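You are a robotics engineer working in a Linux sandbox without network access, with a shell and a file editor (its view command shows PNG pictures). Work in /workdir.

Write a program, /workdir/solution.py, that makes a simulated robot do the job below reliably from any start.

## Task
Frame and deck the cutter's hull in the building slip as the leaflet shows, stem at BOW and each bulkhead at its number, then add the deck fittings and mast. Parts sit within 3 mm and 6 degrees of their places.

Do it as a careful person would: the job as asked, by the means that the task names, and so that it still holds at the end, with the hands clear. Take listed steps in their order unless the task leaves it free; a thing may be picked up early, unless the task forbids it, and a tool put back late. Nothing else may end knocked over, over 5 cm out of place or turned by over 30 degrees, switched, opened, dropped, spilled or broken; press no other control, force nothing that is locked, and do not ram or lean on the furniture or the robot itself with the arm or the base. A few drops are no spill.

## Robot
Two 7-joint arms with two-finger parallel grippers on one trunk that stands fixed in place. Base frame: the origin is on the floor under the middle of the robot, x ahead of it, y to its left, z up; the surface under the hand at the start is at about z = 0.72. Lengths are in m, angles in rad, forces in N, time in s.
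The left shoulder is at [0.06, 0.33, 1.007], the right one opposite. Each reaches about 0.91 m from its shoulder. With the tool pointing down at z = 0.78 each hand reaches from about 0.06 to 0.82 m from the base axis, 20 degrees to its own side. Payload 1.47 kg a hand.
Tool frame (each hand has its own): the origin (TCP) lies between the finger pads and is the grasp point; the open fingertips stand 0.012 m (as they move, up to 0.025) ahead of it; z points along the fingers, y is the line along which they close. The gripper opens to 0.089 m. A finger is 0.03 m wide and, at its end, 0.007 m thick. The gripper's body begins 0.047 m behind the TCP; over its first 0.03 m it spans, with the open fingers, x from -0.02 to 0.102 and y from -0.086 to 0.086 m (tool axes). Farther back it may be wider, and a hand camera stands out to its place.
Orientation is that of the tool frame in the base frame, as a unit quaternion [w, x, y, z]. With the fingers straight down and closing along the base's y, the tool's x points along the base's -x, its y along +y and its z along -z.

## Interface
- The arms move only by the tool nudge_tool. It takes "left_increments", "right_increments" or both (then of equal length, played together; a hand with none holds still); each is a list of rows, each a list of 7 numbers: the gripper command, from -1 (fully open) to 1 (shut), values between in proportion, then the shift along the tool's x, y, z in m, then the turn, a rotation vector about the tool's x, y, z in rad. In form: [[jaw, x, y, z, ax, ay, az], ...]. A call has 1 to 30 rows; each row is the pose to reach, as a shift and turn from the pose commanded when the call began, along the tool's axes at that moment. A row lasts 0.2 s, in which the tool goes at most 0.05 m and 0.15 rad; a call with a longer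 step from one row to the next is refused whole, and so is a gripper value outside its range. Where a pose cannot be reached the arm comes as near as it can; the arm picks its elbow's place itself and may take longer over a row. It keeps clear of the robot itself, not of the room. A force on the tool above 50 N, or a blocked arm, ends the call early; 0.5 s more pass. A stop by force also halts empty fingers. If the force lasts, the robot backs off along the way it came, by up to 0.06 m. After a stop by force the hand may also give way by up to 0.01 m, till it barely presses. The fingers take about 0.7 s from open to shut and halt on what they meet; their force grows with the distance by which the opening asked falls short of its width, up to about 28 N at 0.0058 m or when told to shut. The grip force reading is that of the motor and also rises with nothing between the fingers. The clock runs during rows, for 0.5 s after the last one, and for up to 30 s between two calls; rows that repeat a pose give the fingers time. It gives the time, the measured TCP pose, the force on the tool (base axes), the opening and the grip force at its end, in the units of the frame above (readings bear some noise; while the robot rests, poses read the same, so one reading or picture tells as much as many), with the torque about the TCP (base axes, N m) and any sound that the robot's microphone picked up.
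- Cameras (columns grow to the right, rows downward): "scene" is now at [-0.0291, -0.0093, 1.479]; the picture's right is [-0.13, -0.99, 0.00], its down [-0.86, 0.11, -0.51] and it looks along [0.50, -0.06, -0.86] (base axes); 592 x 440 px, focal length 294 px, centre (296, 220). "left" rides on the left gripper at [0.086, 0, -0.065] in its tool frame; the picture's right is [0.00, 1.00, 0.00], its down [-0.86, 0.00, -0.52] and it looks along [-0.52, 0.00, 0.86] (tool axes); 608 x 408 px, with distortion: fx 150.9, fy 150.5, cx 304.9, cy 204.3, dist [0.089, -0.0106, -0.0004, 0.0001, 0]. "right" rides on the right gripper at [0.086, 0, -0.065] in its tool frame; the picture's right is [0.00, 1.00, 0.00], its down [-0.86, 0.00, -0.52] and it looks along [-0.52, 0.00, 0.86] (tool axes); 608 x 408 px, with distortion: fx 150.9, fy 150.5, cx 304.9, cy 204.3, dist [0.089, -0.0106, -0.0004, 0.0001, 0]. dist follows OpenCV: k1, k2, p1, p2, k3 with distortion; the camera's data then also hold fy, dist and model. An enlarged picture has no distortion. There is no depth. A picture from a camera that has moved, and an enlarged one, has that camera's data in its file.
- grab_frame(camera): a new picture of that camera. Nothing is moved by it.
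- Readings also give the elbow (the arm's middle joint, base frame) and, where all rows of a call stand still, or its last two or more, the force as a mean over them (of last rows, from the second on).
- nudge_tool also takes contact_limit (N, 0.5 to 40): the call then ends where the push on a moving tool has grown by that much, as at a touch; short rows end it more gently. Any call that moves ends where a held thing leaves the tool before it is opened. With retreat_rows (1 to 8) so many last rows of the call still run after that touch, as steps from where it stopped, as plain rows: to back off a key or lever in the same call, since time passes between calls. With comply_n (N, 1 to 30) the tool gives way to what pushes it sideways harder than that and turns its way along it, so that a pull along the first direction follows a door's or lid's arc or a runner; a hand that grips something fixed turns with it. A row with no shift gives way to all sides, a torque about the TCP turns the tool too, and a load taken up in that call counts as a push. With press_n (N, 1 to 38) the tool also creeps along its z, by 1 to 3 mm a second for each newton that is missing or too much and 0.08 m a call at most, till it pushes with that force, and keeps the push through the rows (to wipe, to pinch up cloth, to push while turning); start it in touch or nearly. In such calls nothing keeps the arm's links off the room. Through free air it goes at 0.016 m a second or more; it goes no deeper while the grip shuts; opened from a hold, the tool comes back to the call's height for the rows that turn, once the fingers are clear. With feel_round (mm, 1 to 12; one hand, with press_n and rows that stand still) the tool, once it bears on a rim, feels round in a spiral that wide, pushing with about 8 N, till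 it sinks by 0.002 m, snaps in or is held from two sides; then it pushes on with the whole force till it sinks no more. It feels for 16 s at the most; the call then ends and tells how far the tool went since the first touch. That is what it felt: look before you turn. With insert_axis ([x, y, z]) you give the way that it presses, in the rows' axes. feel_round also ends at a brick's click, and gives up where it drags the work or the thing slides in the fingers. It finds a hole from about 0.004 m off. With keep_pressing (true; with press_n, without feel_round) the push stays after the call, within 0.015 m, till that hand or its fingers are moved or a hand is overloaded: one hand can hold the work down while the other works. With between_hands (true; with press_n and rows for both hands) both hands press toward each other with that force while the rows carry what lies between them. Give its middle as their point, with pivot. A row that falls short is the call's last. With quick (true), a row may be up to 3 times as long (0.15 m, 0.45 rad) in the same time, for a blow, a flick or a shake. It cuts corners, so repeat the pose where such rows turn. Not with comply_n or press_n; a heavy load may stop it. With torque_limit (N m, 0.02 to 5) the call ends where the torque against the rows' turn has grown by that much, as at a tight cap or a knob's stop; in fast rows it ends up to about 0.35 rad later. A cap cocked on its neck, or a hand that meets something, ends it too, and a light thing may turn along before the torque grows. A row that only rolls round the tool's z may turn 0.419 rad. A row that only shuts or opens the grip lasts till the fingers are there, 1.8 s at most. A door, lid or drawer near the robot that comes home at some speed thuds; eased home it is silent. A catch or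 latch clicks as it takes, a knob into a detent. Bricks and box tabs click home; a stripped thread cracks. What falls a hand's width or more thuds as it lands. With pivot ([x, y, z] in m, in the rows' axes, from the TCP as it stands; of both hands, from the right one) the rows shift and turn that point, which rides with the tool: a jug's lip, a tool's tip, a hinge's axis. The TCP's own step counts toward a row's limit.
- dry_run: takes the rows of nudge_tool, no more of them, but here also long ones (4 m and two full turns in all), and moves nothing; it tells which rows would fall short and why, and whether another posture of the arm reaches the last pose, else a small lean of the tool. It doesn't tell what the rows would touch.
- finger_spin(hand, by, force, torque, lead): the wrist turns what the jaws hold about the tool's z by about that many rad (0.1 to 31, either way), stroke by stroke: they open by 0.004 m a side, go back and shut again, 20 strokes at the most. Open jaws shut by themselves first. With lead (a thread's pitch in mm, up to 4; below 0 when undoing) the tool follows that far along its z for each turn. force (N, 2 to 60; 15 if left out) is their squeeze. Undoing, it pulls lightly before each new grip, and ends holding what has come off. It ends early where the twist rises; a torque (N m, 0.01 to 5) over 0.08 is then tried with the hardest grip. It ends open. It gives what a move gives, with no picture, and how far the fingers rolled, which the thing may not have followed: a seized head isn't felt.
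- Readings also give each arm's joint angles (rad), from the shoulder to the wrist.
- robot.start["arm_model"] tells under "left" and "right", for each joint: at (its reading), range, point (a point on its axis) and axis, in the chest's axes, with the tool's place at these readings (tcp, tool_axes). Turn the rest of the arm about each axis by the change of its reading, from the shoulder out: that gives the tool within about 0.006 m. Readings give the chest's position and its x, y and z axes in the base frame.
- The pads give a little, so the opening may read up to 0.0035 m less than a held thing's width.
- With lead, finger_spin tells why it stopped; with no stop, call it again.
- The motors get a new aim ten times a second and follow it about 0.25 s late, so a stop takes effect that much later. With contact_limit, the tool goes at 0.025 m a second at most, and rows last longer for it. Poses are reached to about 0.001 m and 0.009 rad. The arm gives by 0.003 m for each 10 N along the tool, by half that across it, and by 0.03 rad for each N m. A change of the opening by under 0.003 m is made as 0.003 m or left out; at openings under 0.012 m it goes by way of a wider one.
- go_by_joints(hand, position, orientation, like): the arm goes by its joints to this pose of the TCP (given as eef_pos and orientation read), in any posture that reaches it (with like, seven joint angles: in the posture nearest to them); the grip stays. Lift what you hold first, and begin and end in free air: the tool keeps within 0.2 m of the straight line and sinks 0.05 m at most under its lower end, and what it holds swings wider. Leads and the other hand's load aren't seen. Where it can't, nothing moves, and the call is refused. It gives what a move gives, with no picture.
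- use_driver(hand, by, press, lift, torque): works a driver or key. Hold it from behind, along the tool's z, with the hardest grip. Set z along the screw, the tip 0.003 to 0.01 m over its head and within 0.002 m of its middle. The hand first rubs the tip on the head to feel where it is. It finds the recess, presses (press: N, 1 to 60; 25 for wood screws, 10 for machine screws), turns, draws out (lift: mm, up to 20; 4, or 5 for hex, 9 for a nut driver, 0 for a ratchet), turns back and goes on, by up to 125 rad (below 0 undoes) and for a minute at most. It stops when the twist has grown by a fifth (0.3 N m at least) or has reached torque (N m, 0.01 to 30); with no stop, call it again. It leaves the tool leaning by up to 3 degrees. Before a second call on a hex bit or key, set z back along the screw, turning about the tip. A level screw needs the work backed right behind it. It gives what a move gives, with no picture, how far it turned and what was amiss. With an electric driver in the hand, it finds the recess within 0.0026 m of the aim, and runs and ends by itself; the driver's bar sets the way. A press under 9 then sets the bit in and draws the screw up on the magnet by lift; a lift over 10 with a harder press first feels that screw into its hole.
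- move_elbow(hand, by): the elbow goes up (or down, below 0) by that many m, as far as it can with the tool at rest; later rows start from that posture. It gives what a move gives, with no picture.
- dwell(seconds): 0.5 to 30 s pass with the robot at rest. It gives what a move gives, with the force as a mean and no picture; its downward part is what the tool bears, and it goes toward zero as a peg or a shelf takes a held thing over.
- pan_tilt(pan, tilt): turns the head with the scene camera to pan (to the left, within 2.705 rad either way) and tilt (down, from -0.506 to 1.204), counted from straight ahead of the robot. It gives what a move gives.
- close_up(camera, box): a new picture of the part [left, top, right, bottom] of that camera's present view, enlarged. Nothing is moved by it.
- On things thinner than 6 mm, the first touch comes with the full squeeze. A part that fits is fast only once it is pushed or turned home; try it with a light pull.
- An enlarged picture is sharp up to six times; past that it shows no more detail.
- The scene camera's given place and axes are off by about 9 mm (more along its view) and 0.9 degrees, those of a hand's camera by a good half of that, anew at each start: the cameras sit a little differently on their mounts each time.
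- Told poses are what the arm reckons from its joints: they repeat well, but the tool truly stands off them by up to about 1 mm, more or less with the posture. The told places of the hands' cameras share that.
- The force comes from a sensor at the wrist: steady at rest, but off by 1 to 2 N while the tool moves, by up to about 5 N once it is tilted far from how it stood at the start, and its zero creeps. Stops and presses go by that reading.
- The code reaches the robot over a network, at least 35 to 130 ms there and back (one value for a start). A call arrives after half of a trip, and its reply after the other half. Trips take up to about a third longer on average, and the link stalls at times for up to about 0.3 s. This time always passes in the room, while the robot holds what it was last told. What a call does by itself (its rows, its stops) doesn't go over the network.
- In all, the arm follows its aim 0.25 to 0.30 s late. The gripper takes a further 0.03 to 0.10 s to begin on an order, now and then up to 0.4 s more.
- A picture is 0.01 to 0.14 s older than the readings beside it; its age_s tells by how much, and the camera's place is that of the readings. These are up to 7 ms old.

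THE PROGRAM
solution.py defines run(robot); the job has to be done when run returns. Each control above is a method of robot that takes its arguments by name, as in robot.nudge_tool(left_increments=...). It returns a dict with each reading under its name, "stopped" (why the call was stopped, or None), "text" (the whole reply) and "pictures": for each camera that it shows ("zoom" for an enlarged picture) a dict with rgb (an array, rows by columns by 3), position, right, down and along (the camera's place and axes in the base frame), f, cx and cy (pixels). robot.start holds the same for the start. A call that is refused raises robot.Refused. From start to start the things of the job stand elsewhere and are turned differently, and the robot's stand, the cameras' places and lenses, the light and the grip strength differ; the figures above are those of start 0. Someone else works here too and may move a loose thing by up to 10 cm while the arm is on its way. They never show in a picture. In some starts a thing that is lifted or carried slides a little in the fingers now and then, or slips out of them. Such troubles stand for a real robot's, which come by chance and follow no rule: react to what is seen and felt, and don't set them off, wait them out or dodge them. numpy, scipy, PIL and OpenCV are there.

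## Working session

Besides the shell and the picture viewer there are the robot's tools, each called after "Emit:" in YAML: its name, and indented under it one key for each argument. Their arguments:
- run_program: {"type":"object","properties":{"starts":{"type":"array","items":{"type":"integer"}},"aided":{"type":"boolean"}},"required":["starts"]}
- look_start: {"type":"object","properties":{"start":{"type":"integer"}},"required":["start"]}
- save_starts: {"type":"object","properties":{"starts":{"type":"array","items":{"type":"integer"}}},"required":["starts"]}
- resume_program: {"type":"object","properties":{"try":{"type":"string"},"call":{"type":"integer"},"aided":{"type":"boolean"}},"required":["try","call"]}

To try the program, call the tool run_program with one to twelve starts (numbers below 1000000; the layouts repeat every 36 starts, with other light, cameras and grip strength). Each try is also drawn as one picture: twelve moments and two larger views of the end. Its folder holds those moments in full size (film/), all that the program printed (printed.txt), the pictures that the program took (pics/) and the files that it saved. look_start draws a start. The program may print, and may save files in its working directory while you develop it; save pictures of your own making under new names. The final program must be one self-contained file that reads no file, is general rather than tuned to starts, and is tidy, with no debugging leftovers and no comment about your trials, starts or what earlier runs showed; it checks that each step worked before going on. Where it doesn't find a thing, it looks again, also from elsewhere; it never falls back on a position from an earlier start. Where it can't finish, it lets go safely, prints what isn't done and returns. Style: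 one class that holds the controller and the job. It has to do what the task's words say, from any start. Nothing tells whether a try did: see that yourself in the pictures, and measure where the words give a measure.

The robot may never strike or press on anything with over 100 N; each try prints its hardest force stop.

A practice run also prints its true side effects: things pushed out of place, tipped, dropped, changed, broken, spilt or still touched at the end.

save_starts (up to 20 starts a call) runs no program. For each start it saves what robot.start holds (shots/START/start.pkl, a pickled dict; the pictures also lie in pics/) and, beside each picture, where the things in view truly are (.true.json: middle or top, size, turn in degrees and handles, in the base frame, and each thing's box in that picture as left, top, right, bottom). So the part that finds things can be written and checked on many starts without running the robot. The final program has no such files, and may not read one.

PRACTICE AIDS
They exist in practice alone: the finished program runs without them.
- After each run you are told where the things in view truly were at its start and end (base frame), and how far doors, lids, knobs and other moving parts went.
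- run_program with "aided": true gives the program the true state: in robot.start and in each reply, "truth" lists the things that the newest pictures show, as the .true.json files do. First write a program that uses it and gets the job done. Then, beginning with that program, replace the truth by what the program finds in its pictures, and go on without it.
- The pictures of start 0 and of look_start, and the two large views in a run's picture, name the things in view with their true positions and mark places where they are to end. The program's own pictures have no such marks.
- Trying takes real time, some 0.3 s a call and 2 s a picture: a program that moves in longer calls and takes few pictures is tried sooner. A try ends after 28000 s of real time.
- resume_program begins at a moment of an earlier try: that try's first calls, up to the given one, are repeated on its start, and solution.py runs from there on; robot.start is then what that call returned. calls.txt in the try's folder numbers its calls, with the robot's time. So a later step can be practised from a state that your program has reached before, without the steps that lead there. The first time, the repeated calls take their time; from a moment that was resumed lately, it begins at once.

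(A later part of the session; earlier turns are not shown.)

```bash
cd /workdir && cat src/a_geom.py src/c_vision.py
```

```text
from contextlib import suppress
from functools import cache
from itertools import islice, product
from types import SimpleNamespace

import cv2
import numpy as np
from scipy.optimize import least_squares
from scipy.spatial.transform import Rotation

MM = 0.001
DEG = np.pi / 180
UP = np.array([0.0, 0.0, 1.0])


# ---------------------------------------------------------------- poses

def pose(position=(0, 0, 0), rotation=None):
    T = np.eye(4)
    T[:3, 3] = position
    if rotation is not None:
        T[:3, :3] = rotation
    return T


def shift(x=0.0, y=0.0, z=0.0):
    return pose((x, y, z))


def turn(x=0.0, y=0.0, z=0.0):
    return pose(rotation=Rotation.from_rotvec([x, y, z]).as_matrix())


def from_vector(v):
    """The pose with shift v[:3] and rotation vector v[3:]."""
    return shift(*v[:3]) @ turn(*v[3:])


def to_vector(T):
    return np.r_[T[:3, 3], Rotation.from_matrix(T[:3, :3]).as_rotvec()]


def inv(T):
    return pose(-T[:3, :3].T @ T[:3, 3], T[:3, :3].T)


def apply(T, points):
    return np.asarray(points) @ T[:3, :3].T + T[:3, 3]


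def adjoint(T):
    """Carries a small shift and turn from the axes of a pose into the axes that it is given in."""
    R = T[:3, :3]
    return np.block([[R, np.cross(T[:3, 3], R.T).T], [np.zeros((3, 3)), R]])


def increments(start, path):
    """The shifts and turns from a pose to each pose of a path, counted on past half a turn."""
    rows = [np.zeros(6)]
    for T in path:
        row = to_vector(inv(start) @ T)
        if row[3:] @ rows[-1][3:] < -1:
            row[3:] -= 2 * np.pi * unit(row[3:])
        rows.append(row)
    return [row.tolist() for row in rows[1:]]


def unit(v):
    return v / np.maximum(np.linalg.norm(v, axis=-1, keepdims=True), 1e-12)


def yaw_of(T):
    return np.arctan2(T[1, 0] - T[0, 1], T[0, 0] + T[1, 1])


def tilt_of(T):
    return np.arccos(np.clip(T[2, 2], -1, 1))


def gap(A, B):
    """Distance and angle between two poses."""
    v = to_vector(inv(A) @ B)
    return np.linalg.norm(v[:3]), np.linalg.norm(v[3:])


# ---------------------------------------------------------------- solid models (given in mm)

PLANES = {"x": (1, 2, 0), "y": (0, 2, 1), "z": (0, 1, 2)}
CELL = 0.25
COLOURS = [None, "white", "pane", "ply", "red", "yellow"]


def rectangle(u0, u1, v0, v1):
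    return [(u0, v0), (u1, v0), (u1, v1), (u0, v1)]


def circle(u, v, radius, corners=20):
    angles = np.arange(corners) * 2 * np.pi / corners
    return list(zip(u + radius * np.cos(angles), v + radius * np.sin(angles)))


def mirrored(half):
    """A whole outline from the half of it on the positive side of its first coordinate."""
    return list(half) + [(-u, v) for u, v in reversed(half) if u > 0]


def prism(axis, outline, low, high, colour=None, rim=None, holes=(), edges=("low", "high", "side"), flare=1.0):
    """An outline with holes, drawn out along an axis and wider by flare at the low end.
    Its sides have the colour rim, and only the edges named show as lines."""
    loops = []
    for k, loop in enumerate([outline, *holes]):
        loop = np.array(loop, float)
        area = np.sum(loop[:, 0] * np.roll(loop[:, 1], -1) - loop[:, 1] * np.roll(loop[:, 0], -1))
        loops.append(loop if (area > 0) == (k == 0) else loop[::-1])
    corner = np.r_[loops[0].min(0), low]
    far = np.r_[loops[0].max(0), high]
    mask = np.zeros(np.ceil((far - corner)[1::-1] / CELL).astype(int) + 1, np.uint8)
    cv2.fillPoly(mask, [np.round((loop - corner[:2]) / CELL).astype(np.int32) for loop in loops], 1)
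    mask = cv2.erode(mask, np.ones((3, 3)), borderValue=0)
    return SimpleNamespace(axes=np.eye(3)[list(PLANES[axis])], loops=loops, corner=corner, far=far,
                           mask=mask, colour=colour, rim=rim or colour, edges=edges, flare=flare)


def box(x0, x1, y0, y1, z0, z1, colour=None, **more):
    return prism("z", rectangle(x0, x1, y0, y1), z0, z1, colour, **more)


def prism_edges(solid):
    """Rows of: both ends, and the normal and breadth of the two faces that meet there."""
    rows = []
    low, high = solid.corner[2], solid.far[2]
    for loop in solid.loops:
        along = np.roll(loop, -1, 0) - loop
        length = np.linalg.norm(along, axis=1)
        normal = np.c_[unit(along)[:, ::-1] * (1, -1), np.zeros(len(loop))]
        for k, (a, b) in enumerate(zip(loop, loop + along)):
            foot = (*a * solid.flare, low)
            edges = {"low": [foot, (*b * solid.flare, low), -UP, normal[k], 50, high - low],
                     "high": [(*a, high), (*b, high), UP, normal[k], 50, high - low],
                     "side": [foot, (*a, high), normal[k - 1], normal[k], length[k - 1], length[k]]}
            rows += [edges[name] for name in solid.edges]
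    return [np.r_[(np.array(row[:4]) @ solid.axes).ravel(), row[4:]] for row in rows]


def prism_skin(solid):
    """Points about a millimetre apart all over a prism, and the index of the colour of each."""
    low, high = solid.corner[2], solid.far[2]
    face = np.argwhere(solid.mask[2::4, 2::4])[:, ::-1] + 0.5 + solid.corner[:2]
    rim = np.vstack([np.linspace(a, b, int(np.linalg.norm(b - a)) + 2)
                     for loop in solid.loops for a, b in zip(loop, np.roll(loop, -1, 0))])
    layers = [(face, low, solid.colour), (face, high, solid.colour)]
    layers += [(rim, level, solid.rim) for level in np.linspace(low + 0.6, high - 0.6, int(high - low) + 1)]
    return np.vstack([np.c_[np.c_[flat, np.full(len(flat), level)] @ solid.axes * MM,
                            np.full(len(flat), COLOURS.index(colour) - 1)] for flat, level, colour in layers])


def model(solids, marks=()):
    """A part made of prisms and of printed patches, each given as (corners, normal, colour)."""
    rows = [row for solid in solids for row in prism_edges(solid)]
    skin = np.vstack([prism_skin(solid) for solid in solids])
    for corners, normal, colour in marks:
        rows += [np.r_[a, b, normal, normal, 50, 50] for a, b in zip(corners, np.roll(corners, -1, 0))]
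        within = np.abs(skin[:, :3] / MM - corners.mean(0)) < np.ptp(corners, axis=0) / 2 + (1, 3, 1.5)
        skin[within.all(1), 3] = COLOURS.index(colour) - 1
    rows = np.array(rows)
    length = np.linalg.norm(rows[:, 3:6] - rows[:, :3], axis=1)
    count = np.where(length < 0.6, 0, np.ceil(np.minimum(length / 1.5, 2.2 * np.sqrt(length)))).astype(int)
    edge = np.repeat(np.arange(len(rows)), count)
    fraction = np.concatenate([(np.arange(n) + 0.75) / (n + 0.5) for n in count])
    start, end = rows[edge, :3], rows[edge, 3:6]
    normals = rows[edge, 6:12].reshape(-1, 2, 3)
    bend = np.sum(normals[:, 0] * normals[:, 1], 1)
    points = (start + (end - start) * fraction[:, None]) * MM
    corners = np.vstack([np.c_[s.loops[0], np.full(len(s.loops[0]), w)] @ s.axes
                         for s in solids for w in (s.corner[2], s.far[2])]) * MM
    return SimpleNamespace(solids=solids, marks=marks, points=points, tangents=unit(end - start),
                           normals=normals, breadths=rows[edge, 12:] * MM, corners=corners,
                           rounded=(bend > 0.85) & (bend < 0.99999), rows=rows, edge=edge, fraction=fraction,
                           skin=skin[:, :3], hues=skin[:, 3].astype(int), signatures=None)


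def joined(members):
    """The edges of several models as one, each given with its shift."""
    solids = [SimpleNamespace(**{**vars(solid), "corner": solid.corner + step, "far": solid.far + step})
              for shape, offset in members for solid in shape.solids for step in [solid.axes @ offset / MM]]
    shifted = {name: np.vstack([getattr(shape, name) + offset for shape, offset in members])
               for name in ("points", "corners")}
    plain = {name: np.concatenate([getattr(shape, name) for shape, _ in members])
             for name in ("tangents", "normals", "breadths", "rounded")}
    return SimpleNamespace(solids=solids, **shifted, **plain)


def hidden(points, eye, bodies):
    """Which points lie in, or from the eye behind, one of the bodies, given as (model, pose)."""
    result = np.zeros(len(points), bool)
    steps = np.linspace(0.02, 0.98, 14)[:, None, None]
    for shape, T in bodies:
        local, local_eye = apply(inv(T), points) / MM, apply(inv(T), eye) / MM
        for solid in shape.solids:
            start = local @ solid.axes.T
            ray = solid.axes @ local_eye - start
            ray[np.abs(ray) < 1e-9] = 1e-9
            inset = min(0.2, (solid.far[2] - solid.corner[2]) / 4)
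            a, b = (solid.corner + inset - start) / ray, (solid.far - inset - start) / ray
            enter = np.maximum(np.minimum(a, b).max(1), 0)
            leave = np.minimum(np.maximum(a, b).min(1), 1)
            k = np.flatnonzero((enter < leave) & ~result)
            if len(k):
                t = enter[k, None] + steps * (leave - enter)[k, None]
                cell = np.round((start[k, :2] + t * ray[k, :2] - solid.corner[:2]) / CELL).astype(int)
                result[k] = solid.mask[cell[..., 1], cell[..., 0]].any(0)
    return result


# ---------------------------------------------------------------- fitting models to pictures

def project(view, points):
    """Pixels and depths of points of the base frame."""
    local = apply(inv(view.camera), points)
    depth = np.maximum(local[..., 2], 1e-4)
    return view.f * local[..., :2] / depth[..., None] + view.centre, depth


def in_picture(view, pixels, margin):
    size = np.array(view.image.shape[1::-1])
    return np.all((pixels >= margin) & (pixels <= size - 1 - margin), axis=-1)


def visible_edges(view, shape, T, others, most=700):
    """Indices of the edge points of a model that show as a clean line in a view."""
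    eye = view.camera[:3, 3]
    points = apply(T, shape.points)
    pixels, depth = project(view, points)
    sight = unit(apply(inv(T), eye) - shape.points)
    facing = np.einsum("nkd,nd->nk", shape.normals, sight)
    breadth = facing * shape.breadths * (view.f / depth)[:, None]
    front = breadth > 0.7
    sliver = (front & (breadth < 3.0)).any(1)
    outline = (facing[:, 0] > 0) != (facing[:, 1] > 0)
    lengthwise = np.abs(np.sum(shape.tangents * sight, 1)) > 0.96
    keep = np.where(shape.rounded, outline, front.any(1) & ~sliver) & ~lengthwise
    index = np.flatnonzero(keep & in_picture(view, pixels, 4) & (depth > 0.02))
    index = index[~hidden(points[index], eye, [(shape, T), *others, *view.fingers])]
    if len(index) > most:
        index = index[np.linspace(0, len(index) - 1, most).astype(int)]
    return index


def edge_profiles(view, shape, T, index, reach):
    """For edge points: the edge strength across each, out to reach (m), and how many
    pixels the point goes across for each unit of a small shift and turn of the model."""
    local = shape.points[index]
    points = apply(T, local)
    pixels, depth = project(view, points)
    along = unit(project(view, points + 1e-4 * shape.tangents[index] @ T[:3, :3].T)[0] - pixels)
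    across = along[:, ::-1] * (1, -1)
    slope = np.c_[across * view.f, -np.sum(across * (pixels - view.centre), 1)] / depth[:, None]
    slope = slope @ view.camera[:3, :3].T @ T[:3, :3]
    radius = int(np.clip(reach * view.f / np.median(depth), 4, 70))
    offsets = np.arange(-radius - 1, radius + 2)[None, :, None]
    colours = 0
    for slide in (-1.5, 0, 1.5):
        grid = ((pixels + slide * along)[:, None] + offsets * across[:, None]).astype(np.float32)
        colours = colours + cv2.remap(view.image, grid, None, cv2.INTER_LINEAR,
                                      borderMode=cv2.BORDER_REPLICATE) / 3
    strength = np.linalg.norm(colours[:, 2:] - colours[:, :-2], axis=2) / 2
    return strength, np.c_[slope, np.cross(local, slope)], radius


def edge_peaks(strength, radius, keep=6):
    """Places (pixels from the middle) and weights of the strongest edges in each profile."""
    before, middle, after = strength[:, :-2], strength[:, 1:-1], strength[:, 2:]
    height = np.where((middle >= before) & (middle > after), middle, 0)
    fine = 0.5 * (before - after) / np.minimum(before - 2 * middle + after, -1e-9)
    order = np.argsort(-height, axis=1)[:, :keep]
    place = order + 1 - radius + np.clip(np.take_along_axis(fine, order, 1), -0.5, 0.5)
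    return place, edge_weight(np.take_along_axis(height, order, 1))


def edge_weight(strength):
    return strength ** 2 / (strength ** 2 + 0.022 ** 2)


def sway(shape, spread):
    """How far a model's corners go at most with each column of a spread."""
    moves = spread[:3].T[:, None] + np.cross(spread[3:].T[:, None], shape.corners)
    return np.linalg.norm(moves, axis=2).max(1)


def importance(slopes):
    """Weights of edge points, more for the few that tell what the many others leave open."""
    leverage = np.sum(slopes @ np.linalg.inv(slopes.T @ slopes + 30 * np.eye(6)) * slopes, 1)
    weights = np.minimum((leverage / (leverage.mean() + 1e-9) + 1e-9) ** 0.75, 6)
    return weights / weights.sum()


def search(views, shape, T, spread, others):
    """A few different poses near T, within about 2.5 times the spread, whose edges lie well on the pictures'."""
    reach = 2.5 * np.linalg.norm(sway(shape, spread))
    tables = []
    for view in views:
        index = visible_edges(view, shape, T, others, 500 // len(views) + 100)
        if len(index) > 5:
            strength, slope, radius = edge_profiles(view, shape, T, index, reach)
            weight = edge_weight(strength).astype(np.float32)
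            tables.append((weight - cv2.blur(weight, (21, 1)), slope @ spread, radius))
    if not tables:
        return [T]
    slopes = np.vstack([table[1] for table in tables])
    counts = importance(slopes)
    metric = (slopes.T * counts) @ slopes
    counts = np.split(counts, np.cumsum([len(table[1]) for table in tables])[:-1])
    random = np.random.default_rng(0)
    trials = np.r_[np.zeros((1, 6)), random.normal(size=(3000, 6)) * random.uniform(0.3, 1.6, (3000, 1))]
    for blur, keep in ((2.5, 30), (1.8, 20), (1.2, 10), (0.8, 3)):
        score = -0.002 * np.sum(trials ** 2, 1)
        for (weight, slope, radius), count in zip(tables, counts):
            soft = cv2.GaussianBlur(weight, (0, 0), blur, sigmaY=0.01) * np.sqrt(blur)
            column = np.clip(np.round(trials @ slope.T + radius), 0, 2 * radius).astype(int)
            score = score + soft[np.arange(len(soft)), column] @ count
        trials, leaders = trials[np.argsort(-score)], []
        while len(trials) and len(leaders) < keep:
            leaders.append(trials[0])
            apart = trials - trials[0]
            trials = trials[np.sum(apart @ metric * apart, 1) > 2.0]
        jitter = random.normal(size=(1200, 6)) * blur / 7 * random.random((1200, 1))
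        trials = np.r_[leaders, np.resize(leaders, (1200, 6)) + jitter]
    return [T @ from_vector(spread @ leader) for leader in leaders]


def refine(views, shape, T, guess, spread, others):
    """Draw a model's edges onto the nearest edges of the pictures. Gives the pose, its covariance,
    and the share of the model's edge points that lie on an edge, in all views and in the worst."""
    prior = np.linalg.inv(spread @ spread.T)
    for widths in ((2.2, 1.8, 1.5), (1.8, 1.4, 1.1), (1.1, 0.9, 0.7, 0.7)):
        places, weights, slopes = [], [], []
        for view in views:
            index = visible_edges(view, shape, T, others)
            if len(index) > 5:
                strength, slope, radius = edge_profiles(view, shape, T, index, 0)
                place, weight = edge_peaks(strength, radius)
                places.append(place), weights.append(weight), slopes.append(slope)
        if not places:
            return SimpleNamespace(pose=guess, covariance=spread @ spread.T, share=0.0, worst=0.0, count=0)
        place, weight, slope = map(np.concatenate, (places, weights, slopes))
        step, strayed = np.zeros(6), to_vector(inv(guess) @ T)
        for width in widths:
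            miss = place - (slope @ step)[:, None]
            claim = weight * np.exp(-0.5 * (miss / width) ** 2)
            claim /= claim.sum(1, keepdims=True) + 0.25
            trust = min(1.0, 60 / len(slope)) / (0.6 * width) ** 2
            information = trust * (slope.T * claim.sum(1)) @ slope + prior
            pull = trust * slope.T @ np.sum(claim * miss, 1) - prior @ (strayed + step)
            step = step + np.linalg.solve(information, pull)
        T = T @ from_vector(step)
    miss = place - (slope @ step)[:, None]
    hits = np.max(weight * (np.abs(miss) < np.hypot(1, 0.00025 * np.linalg.norm(slope[:, :3], axis=1))[:, None]), 1)
    each = np.split(hits, np.cumsum([len(rows) for rows in slopes])[:-1])
    worst = min((np.mean(rows) for rows in each if len(rows) > 30), default=np.mean(hits))
    return SimpleNamespace(pose=T, covariance=np.linalg.inv(information), share=hits @ importance(slope @ spread),
                           worst=worst, count=len(hits))


def shrunk(view, factor):
    image = cv2.resize(view.image, None, fx=1 / factor, fy=1 / factor, interpolation=cv2.INTER_AREA)
    return SimpleNamespace(**{**vars(view), "image": cv2.GaussianBlur(image, (0, 0), 0.5), "f": view.f / factor,
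                              "centre": (view.centre + 0.5) / factor - 0.5})


def fit(views, shape, guess, doubt, others=(), pivot=np.eye(4)):
    """Fit a model's edges to pictures, in smaller copies first if the guess is loose. The doubt
    tells how far off it may be, as shifts (mm) and turns (degrees) of a pivot on the model."""
    spread = adjoint(pivot) * np.multiply(doubt, [MM] * 3 + [DEG] * 3)
    scale = max(view.f / np.linalg.norm(view.camera[:3, 3] - guess[:3, 3]) for view in views)
    factor = min(4, int(scale * sway(shape, spread).max() / 3))
    if factor > 1:
        small, starts = [shrunk(view, factor) for view in views], []
        for T in search(small, shape, guess, spread, others):
            rough = refine(small, shape, T, guess, spread, others)
            wider = np.linalg.inv(4 * rough.covariance) + np.linalg.inv(spread @ spread.T)
            starts += search(views, shape, rough.pose, np.linalg.cholesky(np.linalg.inv(wider)), others)[:1]
    else:
        starts = search(views, shape, guess, spread, others)
    return best([refine(views, shape, T, guess, spread, others) for T in starts])


def loosely(shape, distance):
    """The doubt of a pose that may be off by a distance (mm) at any end of a model."""
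    return np.r_[[distance] * 3, np.minimum(distance * MM / sway(shape, np.eye(6))[3:] / DEG, 1.5 * distance)]


def merit(found):
    """The share of a fit, which counts for less where little of the model shows."""
    return found.share * min(1.0, found.count / 160)


def best(fits, key=lambda found: found.share):
    return max(fits, key=key)


def make_view(picture, tool, correction):
    image = cv2.GaussianBlur(np.log(picture["rgb"].astype(np.float32) + 25), (0, 0), 0.7)
    return SimpleNamespace(image=image, rgb=picture["rgb"], tool=tool, camera=tool @ MOUNT @ correction, f=picture["f"],
                           centre=np.array([picture["cx"], picture["cy"]]) - 0.5, masked=[])


def solve_mount(views, fits):
    """How a hand's camera sits off its mount, from fits of one thing that rests level in
    its views. Gives that correction and the thing's pose."""
    seen = [inv(view.camera) @ found.pose for view, found in zip(views, fits)]
    scales = []
    for view, found in zip(views, fits):
        wobble = adjoint(inv(found.pose) @ view.tool) * ([0.0004] * 3 + [0.001] * 3)
        scales.append(np.linalg.inv(np.linalg.cholesky(9 * found.covariance + wobble @ wobble.T)))

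    def thing(x):
        return pose(fits[0].pose[:3, 3] + x[6:9]) @ turn(z=yaw_of(fits[0].pose) + x[9])

    def misses(x):
        return np.array([scale @ to_vector(inv(thing(x)) @ view.tool @ MOUNT @ from_vector(x[:6]) @ T)
                         for view, T, scale in zip(views, seen, scales)])

    x = least_squares(lambda x: np.r_[misses(x).ravel(), x[:3] / 0.008, x[3:6] / 0.008], np.zeros(10),
                      loss="soft_l1", x_scale=0.001).x
    return from_vector(x[:6]), thing(x)
```

```bash
cd /workdir && cat src/c_with_scan.py src/d_arm.py
```

```text
# ---------------------------------------------------------------- finding things by colour

# Ranges of redness, yellowness and brightness, counted from the mat's, and of darkness within
# a bright frame; then how soft their limits are.
ANY = (-9, 9)
HUES = {"white": ((0.08, 0.22), (-0.05, 0.12), (0.55, 9), ANY), "pane": ((-0.5, 0.08), (-0.2, 0.1), (-0.4, 9), (0.5, 9)),
        "ply": ((0.31, 0.43), (0.10, 0.22), ANY, ANY), "red": ((0.52, 9), (-9, 0.15), ANY, ANY),
        "yellow": ((0.27, 0.5), (0.3, 9), ANY, ANY)}
SOFTNESS = (0.05, 0.06, 0.15, 0.15)


def tints(rgb):
    """Redness, yellowness and brightness of each pixel, on a logarithmic scale."""
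    red, green, blue = np.log(cv2.GaussianBlur(rgb.astype(np.float32), (0, 0), 0.8) + 4).transpose(2, 0, 1)
    return np.dstack([red - green, red - blue - 1.7 * (red - green), (red + green + blue) / 3])


def mat_tint(views):
    """The tint of the mat, which is the least red thing in wide pictures."""
    tint = np.vstack([tints(view.rgb).reshape(-1, 3) for view in views])
    tint = tint[tint[:, 2] > 3.5]
    return np.median(tint[tint[:, 0] < np.percentile(tint[:, 0], 12)], axis=0)


def colour_maps(view, mat):
    """How well each pixel agrees with each of the kit's colours, from 0 to 1. Panes take in the bars between them."""
    tint = tints(view.rgb) - mat
    scale = view.f / (view.camera[2, 3] - MAT)
    pane, bar = (cv2.getStructuringElement(cv2.MORPH_ELLIPSE, [2 * int(radius * scale) + 3] * 2)
                 for radius in (0.006, 0.004))
    tint = np.dstack([tint, cv2.morphologyEx(tint[..., 2], cv2.MORPH_BLACKHAT, pane)])
    misses = [(tint - np.clip(tint, *np.array(ranges).T)) / SOFTNESS for ranges in HUES.values()]
    maps = np.exp(-0.5 * np.sum(np.square(misses), -1)).astype(np.float32)
    maps[1] = cv2.morphologyEx(maps[1], cv2.MORPH_CLOSE, bar)
    return maps


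def blank(view, shape, T):
    """Take the pixels of a part that has been found out of a view's colour maps."""
    pixels = project(view, apply(T, shape.skin[::2]))[0]
    column, row = np.round(pixels[in_picture(view, pixels, 0)]).astype(int).T
    mask = np.zeros(view.maps.shape[1:], np.uint8)
    mask[row, column] = 1
    view.maps = view.maps * (1 - cv2.dilate(mask, np.ones((5, 5))))


def signature(shape, attitude):
    """For a part that rests in an attitude: points that show it from above and points beside
    it, each with the index of the colour that the former should have and the latter not."""
    random = np.random.default_rng(0)
    points = apply(attitude, shape.skin)
    cells = np.round(points[:, :2] / 0.002).astype(int)
    cells -= cells.min(0) - 6
    tops = np.full(cells.max(0) + 7, -1.0)
    np.maximum.at(tops, tuple(cells.T), points[:, 2])
    free = (tops == -1).astype(np.uint8)
    away = cv2.distanceTransform(free, cv2.DIST_L2, 3) - cv2.distanceTransform(1 - free, cv2.DIST_L2, 3)
    shown = (points[:, 2] > tops[tuple(cells.T)] - 0.0005) & (shape.hues >= 0)
    shown = random.permutation(np.flatnonzero(shown if shown.any() else shape.hues >= 0))[:4000]
    ring = np.argwhere((away > 1.5) & (away < 3.5))
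    side = np.round(np.arctan2(*np.gradient(away))[tuple(ring.T)] * 2 / np.pi).astype(int) % 4
    odds = 1 / np.bincount(side)[side]
    ring = (random.choice(ring, 100, p=odds / odds.sum()) - cells[0]) * 0.002 + points[0, :2]
    apart = np.linalg.norm(points[shown, :2] - ring[:, None], axis=2)
    nearest = shown[np.argmin(apart + random.uniform(0, 0.02, apart.shape), axis=1)]
    inside = np.c_[np.resize(shown, 50), nearest[:50]].ravel()
    return (points[inside], shape.hues[inside]), (np.c_[ring, points[nearest, 2]], shape.hues[nearest])


def likeness(views, marks, places, count=100):
    """How much the views look like a signature at places (rows of x, y, z and yaw)."""
    cos, sin = np.cos(places[:, 3:]), np.sin(places[:, 3:])
    means = []
    for points, colours in marks:
        x, y, z = points[:count].T
        world = np.dstack([cos * x - sin * y, sin * x + cos * y, 0 * cos + z]) + places[:, None, :3]
        total, weight = 0.003, 0.01
        for view in views:
            pixels = project(view, world)[0]
            seen = in_picture(view, pixels, 0)
            column, row = np.round(pixels * seen[..., None]).astype(int).transpose(2, 0, 1)
            steep = seen * unit(view.camera[:3, 3] - places[:, :3])[:, 2:] ** 6
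            total, weight = total + steep * view.maps[colours[:count], row, column], weight + steep
        means.append(np.mean(total / weight, 1))
    return means[0] - means[1]


def scan(views, shape, attitude, height, most=20000, keep=4):
    """The poses, with their likeness, at which the views best show a part that rests in an
    attitude with its origin at a height."""
    random = np.random.default_rng(0)
    marks = signature(shape, attitude)
    points, colours = marks[0]
    colour = min(set(colours), key=lambda k: sum(view.maps[k].sum() for view in views) / np.sum(colours == k) ** 2)
    places = []
    for view in views:
        odds = view.maps[colour].ravel().astype(float) ** 2 + 1e-9
        draws = int(np.clip(3 * odds.sum(), 30, most))
        row, column = np.divmod(random.choice(len(odds), draws, p=odds / odds.sum()), view.maps.shape[2])
        rays = np.c_[(np.c_[column, row] - view.centre) / view.f, np.ones(draws)] @ view.camera[:3, :3].T
        anchor, yaw = random.choice(points[colours == colour], draws), random.uniform(0, 2 * np.pi, draws)
        eye = view.camera[:3, 3]
        hits = eye + rays * ((height + anchor[:, 2] - eye[2]) / np.minimum(rays[:, 2], -0.1))[:, None]
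        drawn = np.c_[hits - Rotation.from_rotvec(np.outer(yaw, UP)).apply(anchor), yaw]
        places.append(drawn[np.argsort(-likeness([view], marks, drawn, 16))[:draws // 60 + 10]])
    places = np.vstack(places)
    radius = np.linalg.norm(points[:, :2], axis=1).max() + 0.005
    for step in (0.012, 0.008, 0.004, 0.002, 0.001):
        score = likeness(views, marks, places)
        order, leaders = np.argsort(-score), []
        while len(order) and len(leaders) < 2 * keep:
            leaders.append(order[0])
            order = order[np.linalg.norm(places[order, :2] - places[order[0], :2], axis=1) > 0.02]
        found = [(score[k], pose(places[k, :3]) @ turn(z=places[k, 3]) @ attitude) for k in leaders[:keep]]
        jitter = random.normal(size=(100 * len(leaders), 4)) * (step, step, 0, step / radius)
        places = np.r_[places[leaders], np.repeat(places[leaders], 100, 0) + jitter * random.random(jitter.shape) ** 2]
    return found


ROUND_ABOUT = unit(np.array([v for v in product(range(-2, 3), repeat=3) if np.abs(v).max() == 2], float))


def signatures(shape):
    """A part's signatures from all round in its own axes: points and colours, by direction and by on or beside."""
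    if shape.signatures is None:
        points, colours = [], []
        for direction in ROUND_ABOUT:
            attitude = pose(rotation=Rotation.align_vectors(UP, direction)[0].as_matrix())
            marks = signature(shape, attitude)
            points.append([apply(inv(attitude), rows) for rows, _ in marks])
            colours.append([hues for _, hues in marks])
        shape.signatures = np.array(points), np.array(colours)
    return shape.signatures


def novelty(view, bodies):
    """Where a view has each colour although the known bodies should not show it there, and how far off they are."""
    cell = int(np.ceil(0.0013 * view.f / max(view.camera[2, 3] - MAT - 0.09, 0.05)))
    front = np.full(np.array(view.image.shape[:2]) // cell + 1, 80000)
    for shape, T in bodies:
        pixels, depth = project(view, apply(T, shape.skin))
        seen = in_picture(view, pixels, 0) & (depth > 0.02)
        column, row = (pixels[seen] // cell).astype(int).T
        np.minimum.at(front, (row, column), (depth[seen] / MM).astype(int) * 8 + shape.hues[seen] + 1)
    front = front.repeat(cell, 0).repeat(cell, 1)[:view.image.shape[0], :view.image.shape[1]]
    expected = [cv2.dilate(np.uint8(front % 8 == k + 1), np.ones((2 * cell + 1,) * 2)) for k in range(len(HUES))]
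    return view.maps * (1 - np.array(expected)), front // 8 * MM


def evidence(views, shape, turns, places, count):
    """How much the views speak for a part at some poses, given as rotation matrices and places of its origin."""
    points, colours = signatures(shape)
    total, weight = 0, 0.5
    for view in views:
        sight = np.einsum("nij,ni->nj", turns, view.camera[:3, 3] - places) - shape.corners.mean(0)
        side = np.argmax(sight @ ROUND_ABOUT.T, 1)
        world = points[side, :, :count] @ turns.transpose(0, 2, 1)[:, None] + places[:, None, None]
        pixels, depth = project(view, world)
        seen = in_picture(view, pixels, 0)
        column, row = np.moveaxis((pixels * seen[..., None] + 0.5).astype(int), -1, 0)
        index = colours[side, :, :count], row, column
        shown = seen & (depth < view.depths[row, column] + 0.006)
        new = view.novel[index] * shown
        total = total + np.mean(new[:, 0] + (0.5 * view.maps[index] - 0.3)[:, 0] * shown[:, 0] - new[:, 1], 1)
        weight = weight + seen[:, 0].mean(1)
    return total / weight


def hunt(views, shape, others, hints, area, draws=150000, keep=6):
    """The poses within an area at which some views best show a part that may lie anyhow and on anything.
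    It may well be turned as in one of some hints."""
    random = np.random.default_rng(0)
    points, colours = signatures(shape)
    middle = shape.corners.mean(0)
    extremes = shape.corners[np.unique(np.argmax(ROUND_ABOUT @ shape.corners.T, 1))]
    faces = Rotation.create_group("O")
    for view in views:
        view.novel, view.depths = novelty(view, others)

    def rate(turns, places, count):
        centres = places + turns @ middle
        astray = np.linalg.norm(centres[:, :2] - np.clip(centres[:, :2], *area), axis=1)
        sunk = np.maximum(TABLE - 0.002 - (turns[:, 2] @ extremes.T).min(1) - places[:, 2], 0)
        return evidence(views, shape, turns, places, count) - 5 * astray - 30 * sunk

    found = []
    for view in views * (draws // len(views) // 10000 + 1):
        flat = Rotation.from_rotvec(np.outer(random.uniform(0, 7, 5000), UP)) * faces[random.integers(24, size=5000)]
        near = Rotation.from_matrix(np.resize([T[:3, :3] for T in hints] or [np.eye(3)], (1500, 3, 3)))
        turns = Rotation.concatenate([flat, near, Rotation.random(3500, random)])
        turns = (turns * Rotation.from_rotvec(random.normal(size=(10000, 3)) * random.uniform(0, 0.2, (10000, 1))))
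        turns = turns.as_matrix()
        side = np.argmax(turns[:, 2] @ ROUND_ABOUT.T, 1)
        pick = random.integers(points.shape[2], size=len(turns))
        anchors = np.einsum("nij,nj->ni", turns, points[side, 0, pick])
        pixels = np.zeros((len(turns), 2))
        for colour in np.unique(colours):
            odds = cv2.blur(view.novel[colour], (5, 5)).ravel().astype(float) ** 2 + 1e-9
            rows = colours[side, 0, pick] == colour
            drawn = random.choice(len(odds), rows.sum(), p=odds / odds.sum())
            pixels[rows] = np.transpose(np.divmod(drawn, view.novel.shape[2])[::-1])
        rays = np.c_[(pixels - view.centre) / view.f, np.ones(len(pixels))] @ view.camera[:3, :3].T
        heights = MAT + np.maximum(random.uniform(-0.07, 0.09, len(turns)), 0) - (turns[:, 2] @ extremes.T).min(1)
        eye = view.camera[:3, 3]
        places = eye + rays * ((heights + anchors[:, 2] - eye[2]) / np.minimum(rays[:, 2], -0.1))[:, None] - anchors
        good = np.argsort(-rate(turns, places, 14))[:150]
        found.append((turns[good], places[good]))
    turns, places = (np.concatenate(rows) for rows in zip(*found))
    for step, most in ((12, 60), (10, 50), (8, 40), (6, 30), (5, 25), (4, 20), (3, 15), (2, 12), (1.5, 12), (0, keep)):
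        order, leaders = np.argsort(-rate(turns, places, 40 if step > 5 else 100)), []
        corners = extremes @ turns.transpose(0, 2, 1) + places[:, None]
        while len(order) and len(leaders) < most:
            leaders.append(order[0])
            order = order[np.linalg.norm(corners[order] - corners[order[0]], axis=2).mean(1) > 0.012]
        copies = np.repeat(leaders, 100 if step else 1)
        jitter = random.normal(size=(len(copies), 6)) * random.random((len(copies), 6)) * loosely(shape, step)
        jitter[::100] = 0
        centres = places[copies] + turns[copies] @ middle + jitter[:, :3] * MM
        turns = turns[copies] @ Rotation.from_rotvec(jitter[:, 3:] * DEG).as_matrix()
        places = centres - turns @ middle
    return [pose(place, rotation) for place, rotation in zip(places, turns)]


def colouring(views, shape, T, others):
    """How well the pictures have a model's colours where it would show."""
    index = np.flatnonzero(shape.hues >= 0)
    index = np.random.default_rng(0).choice(index, 600)
    points, agreement = apply(T, shape.skin[index]), [np.zeros(5)]
    for view in views:
        pixels = project(view, points)[0]
        shown = in_picture(view, pixels, 0) & ~hidden(points, view.camera[:3, 3], [(shape, T), *others, *view.fingers])
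        column, row = np.round(pixels[shown]).astype(int).T
        agreement.append(view.maps[shape.hues[index[shown]], row, column])
    return np.concatenate(agreement).mean()


def beam_match(views, shape, T):
    """How sharply the red top edge of a frame ends where its model's does."""
    half = shape.corners[:, 1].max()
    points = apply(T, [(x, side * (half + step), 0) for step in (-0.0013, 0.0013) for side in (1, -1)
                       for x in (-0.001, 0.001)])
    total, weight = 0, 1e-9
    for view in views:
        pixels = project(view, points)[0]
        if in_picture(view, pixels, 1).all():
            colours = cv2.remap(view.image, pixels[None].astype(np.float32), None, cv2.INTER_LINEAR)[0]
            redness = colours[:, 0] - colours[:, 1]
            steep = 1.001 - abs(unit(view.camera[:3, 3] - T[:3, 3]) @ T[:3, 1])
            total, weight = total + steep ** 4 * (redness[:4].mean() - redness[4:].mean()), weight + steep ** 4
    return total / weight


# ---------------------------------------------------------------- the controller

class Setback(Exception):
    """A step did not work."""


class Shipwright:
    """Drives the robot and builds the hull."""

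    def __init__(self, robot):
        self.robot = robot
        self.state = robot.start
        self.aim = {hand: self.tool(hand) for hand in SHOULDERS}
        self.opening = {hand: OPEN for hand in SHOULDERS}
        self.correction = {hand: np.eye(4) for hand in SHOULDERS}
        self.lens = {hand: robot.grab_frame(camera=hand)["pictures"][hand] for hand in SHOULDERS}
        self.mat = {}
        self.parked = set()
        self.busy = None
        self.load = None
        self.racks = {}
        self.slip = new_part("slip", slip_model(), (0, 0, 0), None, [], rest=16)
        self.steps = leaflet(self.slip)
        self.parts = [part for step in self.steps for part in step]

    # ------------------------------------------------------------ moving

    def tool(self, hand):
        w, x, y, z = self.state[hand + "_orientation"]
        return pose(self.state[hand + "_eef_pos"], Rotation.from_quat([x, y, z, w]).as_matrix())

    def width(self, hand):
        return self.state[hand + "_gripper_width"]

    def force(self, hand):
        return np.array(self.state[hand + "_contact_force"])

    def follow(self, hand, path, **options):
        """Take a tool through poses, a row each. Tells whether it got to the last one."""
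        jaw = float(np.clip(1 - 2 * self.opening[hand] / OPEN, -1, 1))
        for first in range(0, len(path), 28):
            part = path[first:first + 28]
            rows = [[jaw, *row] for row in increments(self.aim[hand], part)]
            for rows, more in ((rows, options), ([[jaw, 0, 0, 0, 0, 0, 0]] * 4, {})):
                self.state = self.robot.nudge_tool(**{hand + "_increments": rows}, **more)
                distance, angle = gap(self.tool(hand), part[-1])
                there = not self.state["stopped"] and distance < 0.008 and angle < 0.06
                if there or self.state["stopped"]:
                    break
            self.aim[hand] = part[-1] if there else self.tool(hand)
            self.watch_load()
            if not there:
                return False
        return True

    def watch_load(self):
        """Keep track of the part in the hand."""
        if self.load:
            load, width = self.load, self.width(self.load.hand)
            load.part.pose = self.tool(load.hand) @ load.held
            if width < 0.002:
                self.load = None
                raise Setback(f"the {load.part.name} slipped from the fingers")
            if abs(width - load.width) > 0.003:
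                load.width = width
                raise Setback(f"the {load.part.name} turned in the fingers")

    def move(self, hand, *goals, step=0.04, **options):
        path = [self.aim[hand]]
        for goal in goals:
            path += line(hand, path[-1], goal, step)
        return self.follow(hand, path[1:], **options)

    def settle(self, hand):
        """Let a tool in free air come to rest, and trim it onto its aim."""
        goal = self.aim[hand]
        for _ in range(3):
            self.follow(hand, [goal] * 2)
            miss = to_vector(inv(goal) @ self.tool(hand))
            if np.linalg.norm(miss[:3]) < 0.0008 and np.linalg.norm(miss[3:]) < 0.006:
                self.aim[hand] = goal @ from_vector(miss / 3)
                break
            self.aim[hand] = goal @ from_vector(miss * 0.8)

    def grip(self, hand, opening):
        self.opening[hand] = opening
        self.follow(hand, [self.aim[hand]] * 2)

    def open_up(self, hand):
        """Have the fingers open wide, after rising to where there is room for that."""
        if self.opening[hand] != OPEN:
            T = roomy(self.aim[hand], self.cloud())
            if T is not self.aim[hand]:
                self.move(hand, T, step=0.01)
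            self.opening[hand] = OPEN

    def reset_posture(self, hand, goal):
        """Go by the joints to a pose, into the posture with the elbow up."""
        mirror = 1 if hand == "right" else -1
        roll, bend, twist = wrist_angles(hand, goal)
        like = [mirror * heading(hand, goal[:3, 3]), 0.0, 0.0, 2.2, mirror * roll, bend, -mirror * twist]
        x, y, z, w = Rotation.from_matrix(goal[:3, :3]).as_quat()
        try:
            self.state = self.robot.go_by_joints(hand=hand, position=goal[:3, 3].tolist(),
                                                 orientation=[w, x, y, z], like=list(map(float, like)))
        except self.robot.Refused:
            return
        self.aim[hand] = goal if gap(goal, self.tool(hand))[0] < 0.008 else self.tool(hand)

    def wound_up(self, hand):
        """Whether the upper arm has twisted far from its usual posture."""
        return abs(self.state[hand + "_joint angles"][2]) > 1.4

    def cloud(self, *without):
        """Points on all the things whose places are known, and on the leaflet that stands behind the slip."""
        if self.slip.pose is None:
            return np.zeros((1, 3))
        return np.vstack([apply(T, shape.skin[::3]) for shape, T in self.bodies(*without)]
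                         + [apply(self.slip.pose, EASEL)])

    def bodies(self, *without):
        return [(part.shape, part.pose) for part in [self.slip, *self.parts]
                if part.pose is not None and not any(part is other for other in without)]

    def park(self, hand):
        if hand not in self.parked:
            self.travel(hand, parking(hand), alone=False)
            if self.wound_up(hand):
                self.reset_posture(hand, parking(hand))
            self.parked.add(hand)

    def can_reach(self, hand, *goals):
        """Whether the robot itself reckons that a hand gets down to a pose, and on to some more."""
        path = [*line(hand, self.aim[hand], within_reach(hand, raised(goals[0], 0.1)), 0.1, 0.4),
                raised(goals[0], 0.04), *goals]
        rows = [[0.0, *row] for row in increments(self.aim[hand], path)]
        return "every row is in reach" in self.robot.dry_run(**{hand + "_increments": rows})["text"]

    def clear_for(self, hand):
        """Have the other hand make way for one."""
        self.park(OTHER[hand])
        self.busy = hand

    def travel(self, hand, goal, alone=True):
        """Take a hand to a pose over whatever stands between; to be alone, it has the other one make way."""
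        if alone:
            self.clear_for(hand)
        self.parked.discard(hand)
        cloud = self.cloud(*([self.load.part] if self.load and self.load.hand == hand else []))
        for attempt in range(3):
            ends = (self.aim[hand], goal)
            for height in np.arange(max(T[2, 3] for T in ends), CEILING + 0.1, 0.015):
                over = [within_reach(hand, raised(T, height - T[2, 3])) if height > T[2, 3] + 0.03
                        else raised(T, height - T[2, 3]) for T in ends]
                if all(self.passes(hand, T, cloud) for T in line(hand, *over, step=0.025)):
                    break
            path = [*line(hand, ends[0], over[0]), *line(hand, *over), *line(hand, over[1], goal, step=0.015)]
            if self.follow(hand, path):
                return self.settle(hand)
            if attempt < 2:
                self.untangle(hand, goal if attempt == 0 else parking(hand))
        raise Setback(f"the {hand} hand cannot get where it should")

    def untangle(self, hand, goal):
        """Raise an arm that has got stuck, and bring it anew to high over a pose."""
        here, there = (within_reach(hand, raised(T, CEILING - T[2, 3])) for T in (self.aim[hand], goal))
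        self.move(hand, raised(self.aim[hand], 0.05), here)
        self.reset_posture(hand, there)

    def passes(self, hand, T, cloud):
        """Whether a hand at a pose is well clear of a cloud, with its load, which may have sagged."""
        if room(T, self.opening[hand], cloud) < 0.01:
            return False
        if not self.load or self.load.hand != hand:
            return True
        corners = apply(T @ self.load.held, self.load.part.shape.corners)
        low, high = corners.min(0) - (0.02, 0.02, 0.01 + sag(self.load)), corners.max(0) + (0.02, 0.02, 1)
        return not np.all((cloud > low) & (cloud < high), 1).any()

    def clear_over(self, hand, T):
        """The lowest pose over a tool pose at which a hand and its load are well clear of everything."""
        cloud = self.cloud(self.load.part)
        while not self.passes(hand, T, cloud):
            T = raised(T, 0.01)
        return T

    def creep(self, hand, goal, limit, step=0.002):
        """Go slowly to a pose until a touch. Gives the distance that is left."""
        self.move(hand, goal, step=step, contact_limit=limit)
        return gap(self.tool(hand), goal)[0]

    # ------------------------------------------------------------ looking

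    def picture(self, hand, points, margin=0.006):
        """An enlarged picture of a hand's camera that takes in some points."""
        lens = self.lens[hand]
        local = apply(inv(self.tool(hand) @ MOUNT @ self.correction[hand]), points)
        local = local[local[:, 2] > 0.02]
        flat = local[:, :2] / local[:, 2:]
        flat = np.clip(np.r_[flat - margin / local[:, 2:], flat + margin / local[:, 2:]], (-1.7, -1.2), (1.7, 1.2))
        low, high = flat.min(0), flat.max(0)
        middle, half = (low + high) / 2, np.maximum((high - low) / 2, (0.3, 0.2))
        half = max(half / (1, 0.67)) * np.array([1, 0.67])
        middle = np.clip(middle, np.minimum(half - (1.7, 1.2), 0), np.maximum((1.7, 1.2) - half, 0))
        rim = middle + half * np.array([(-1, 0), (1, 0), (0, -1), (0, 1)])
        square = np.sum(rim ** 2, 1, keepdims=True)
        pixels = rim * (1 + lens["dist"][0] * square + lens["dist"][1] * square ** 2) * lens["f"]
        pixels = np.clip(pixels + (lens["cx"], lens["cy"]), 0, lens["rgb"].shape[1::-1])
        window = [int(round(value)) for value in (*pixels.min(0), *pixels.max(0))]
        zoom = self.robot.close_up(camera=hand, box=window)["pictures"]["zoom"]
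        view = make_view(zoom, self.tool(hand), self.correction[hand])
        view.fingers = [(hand_model(self.width(each)), self.tool(each)) for each in SHOULDERS]
        return view
```

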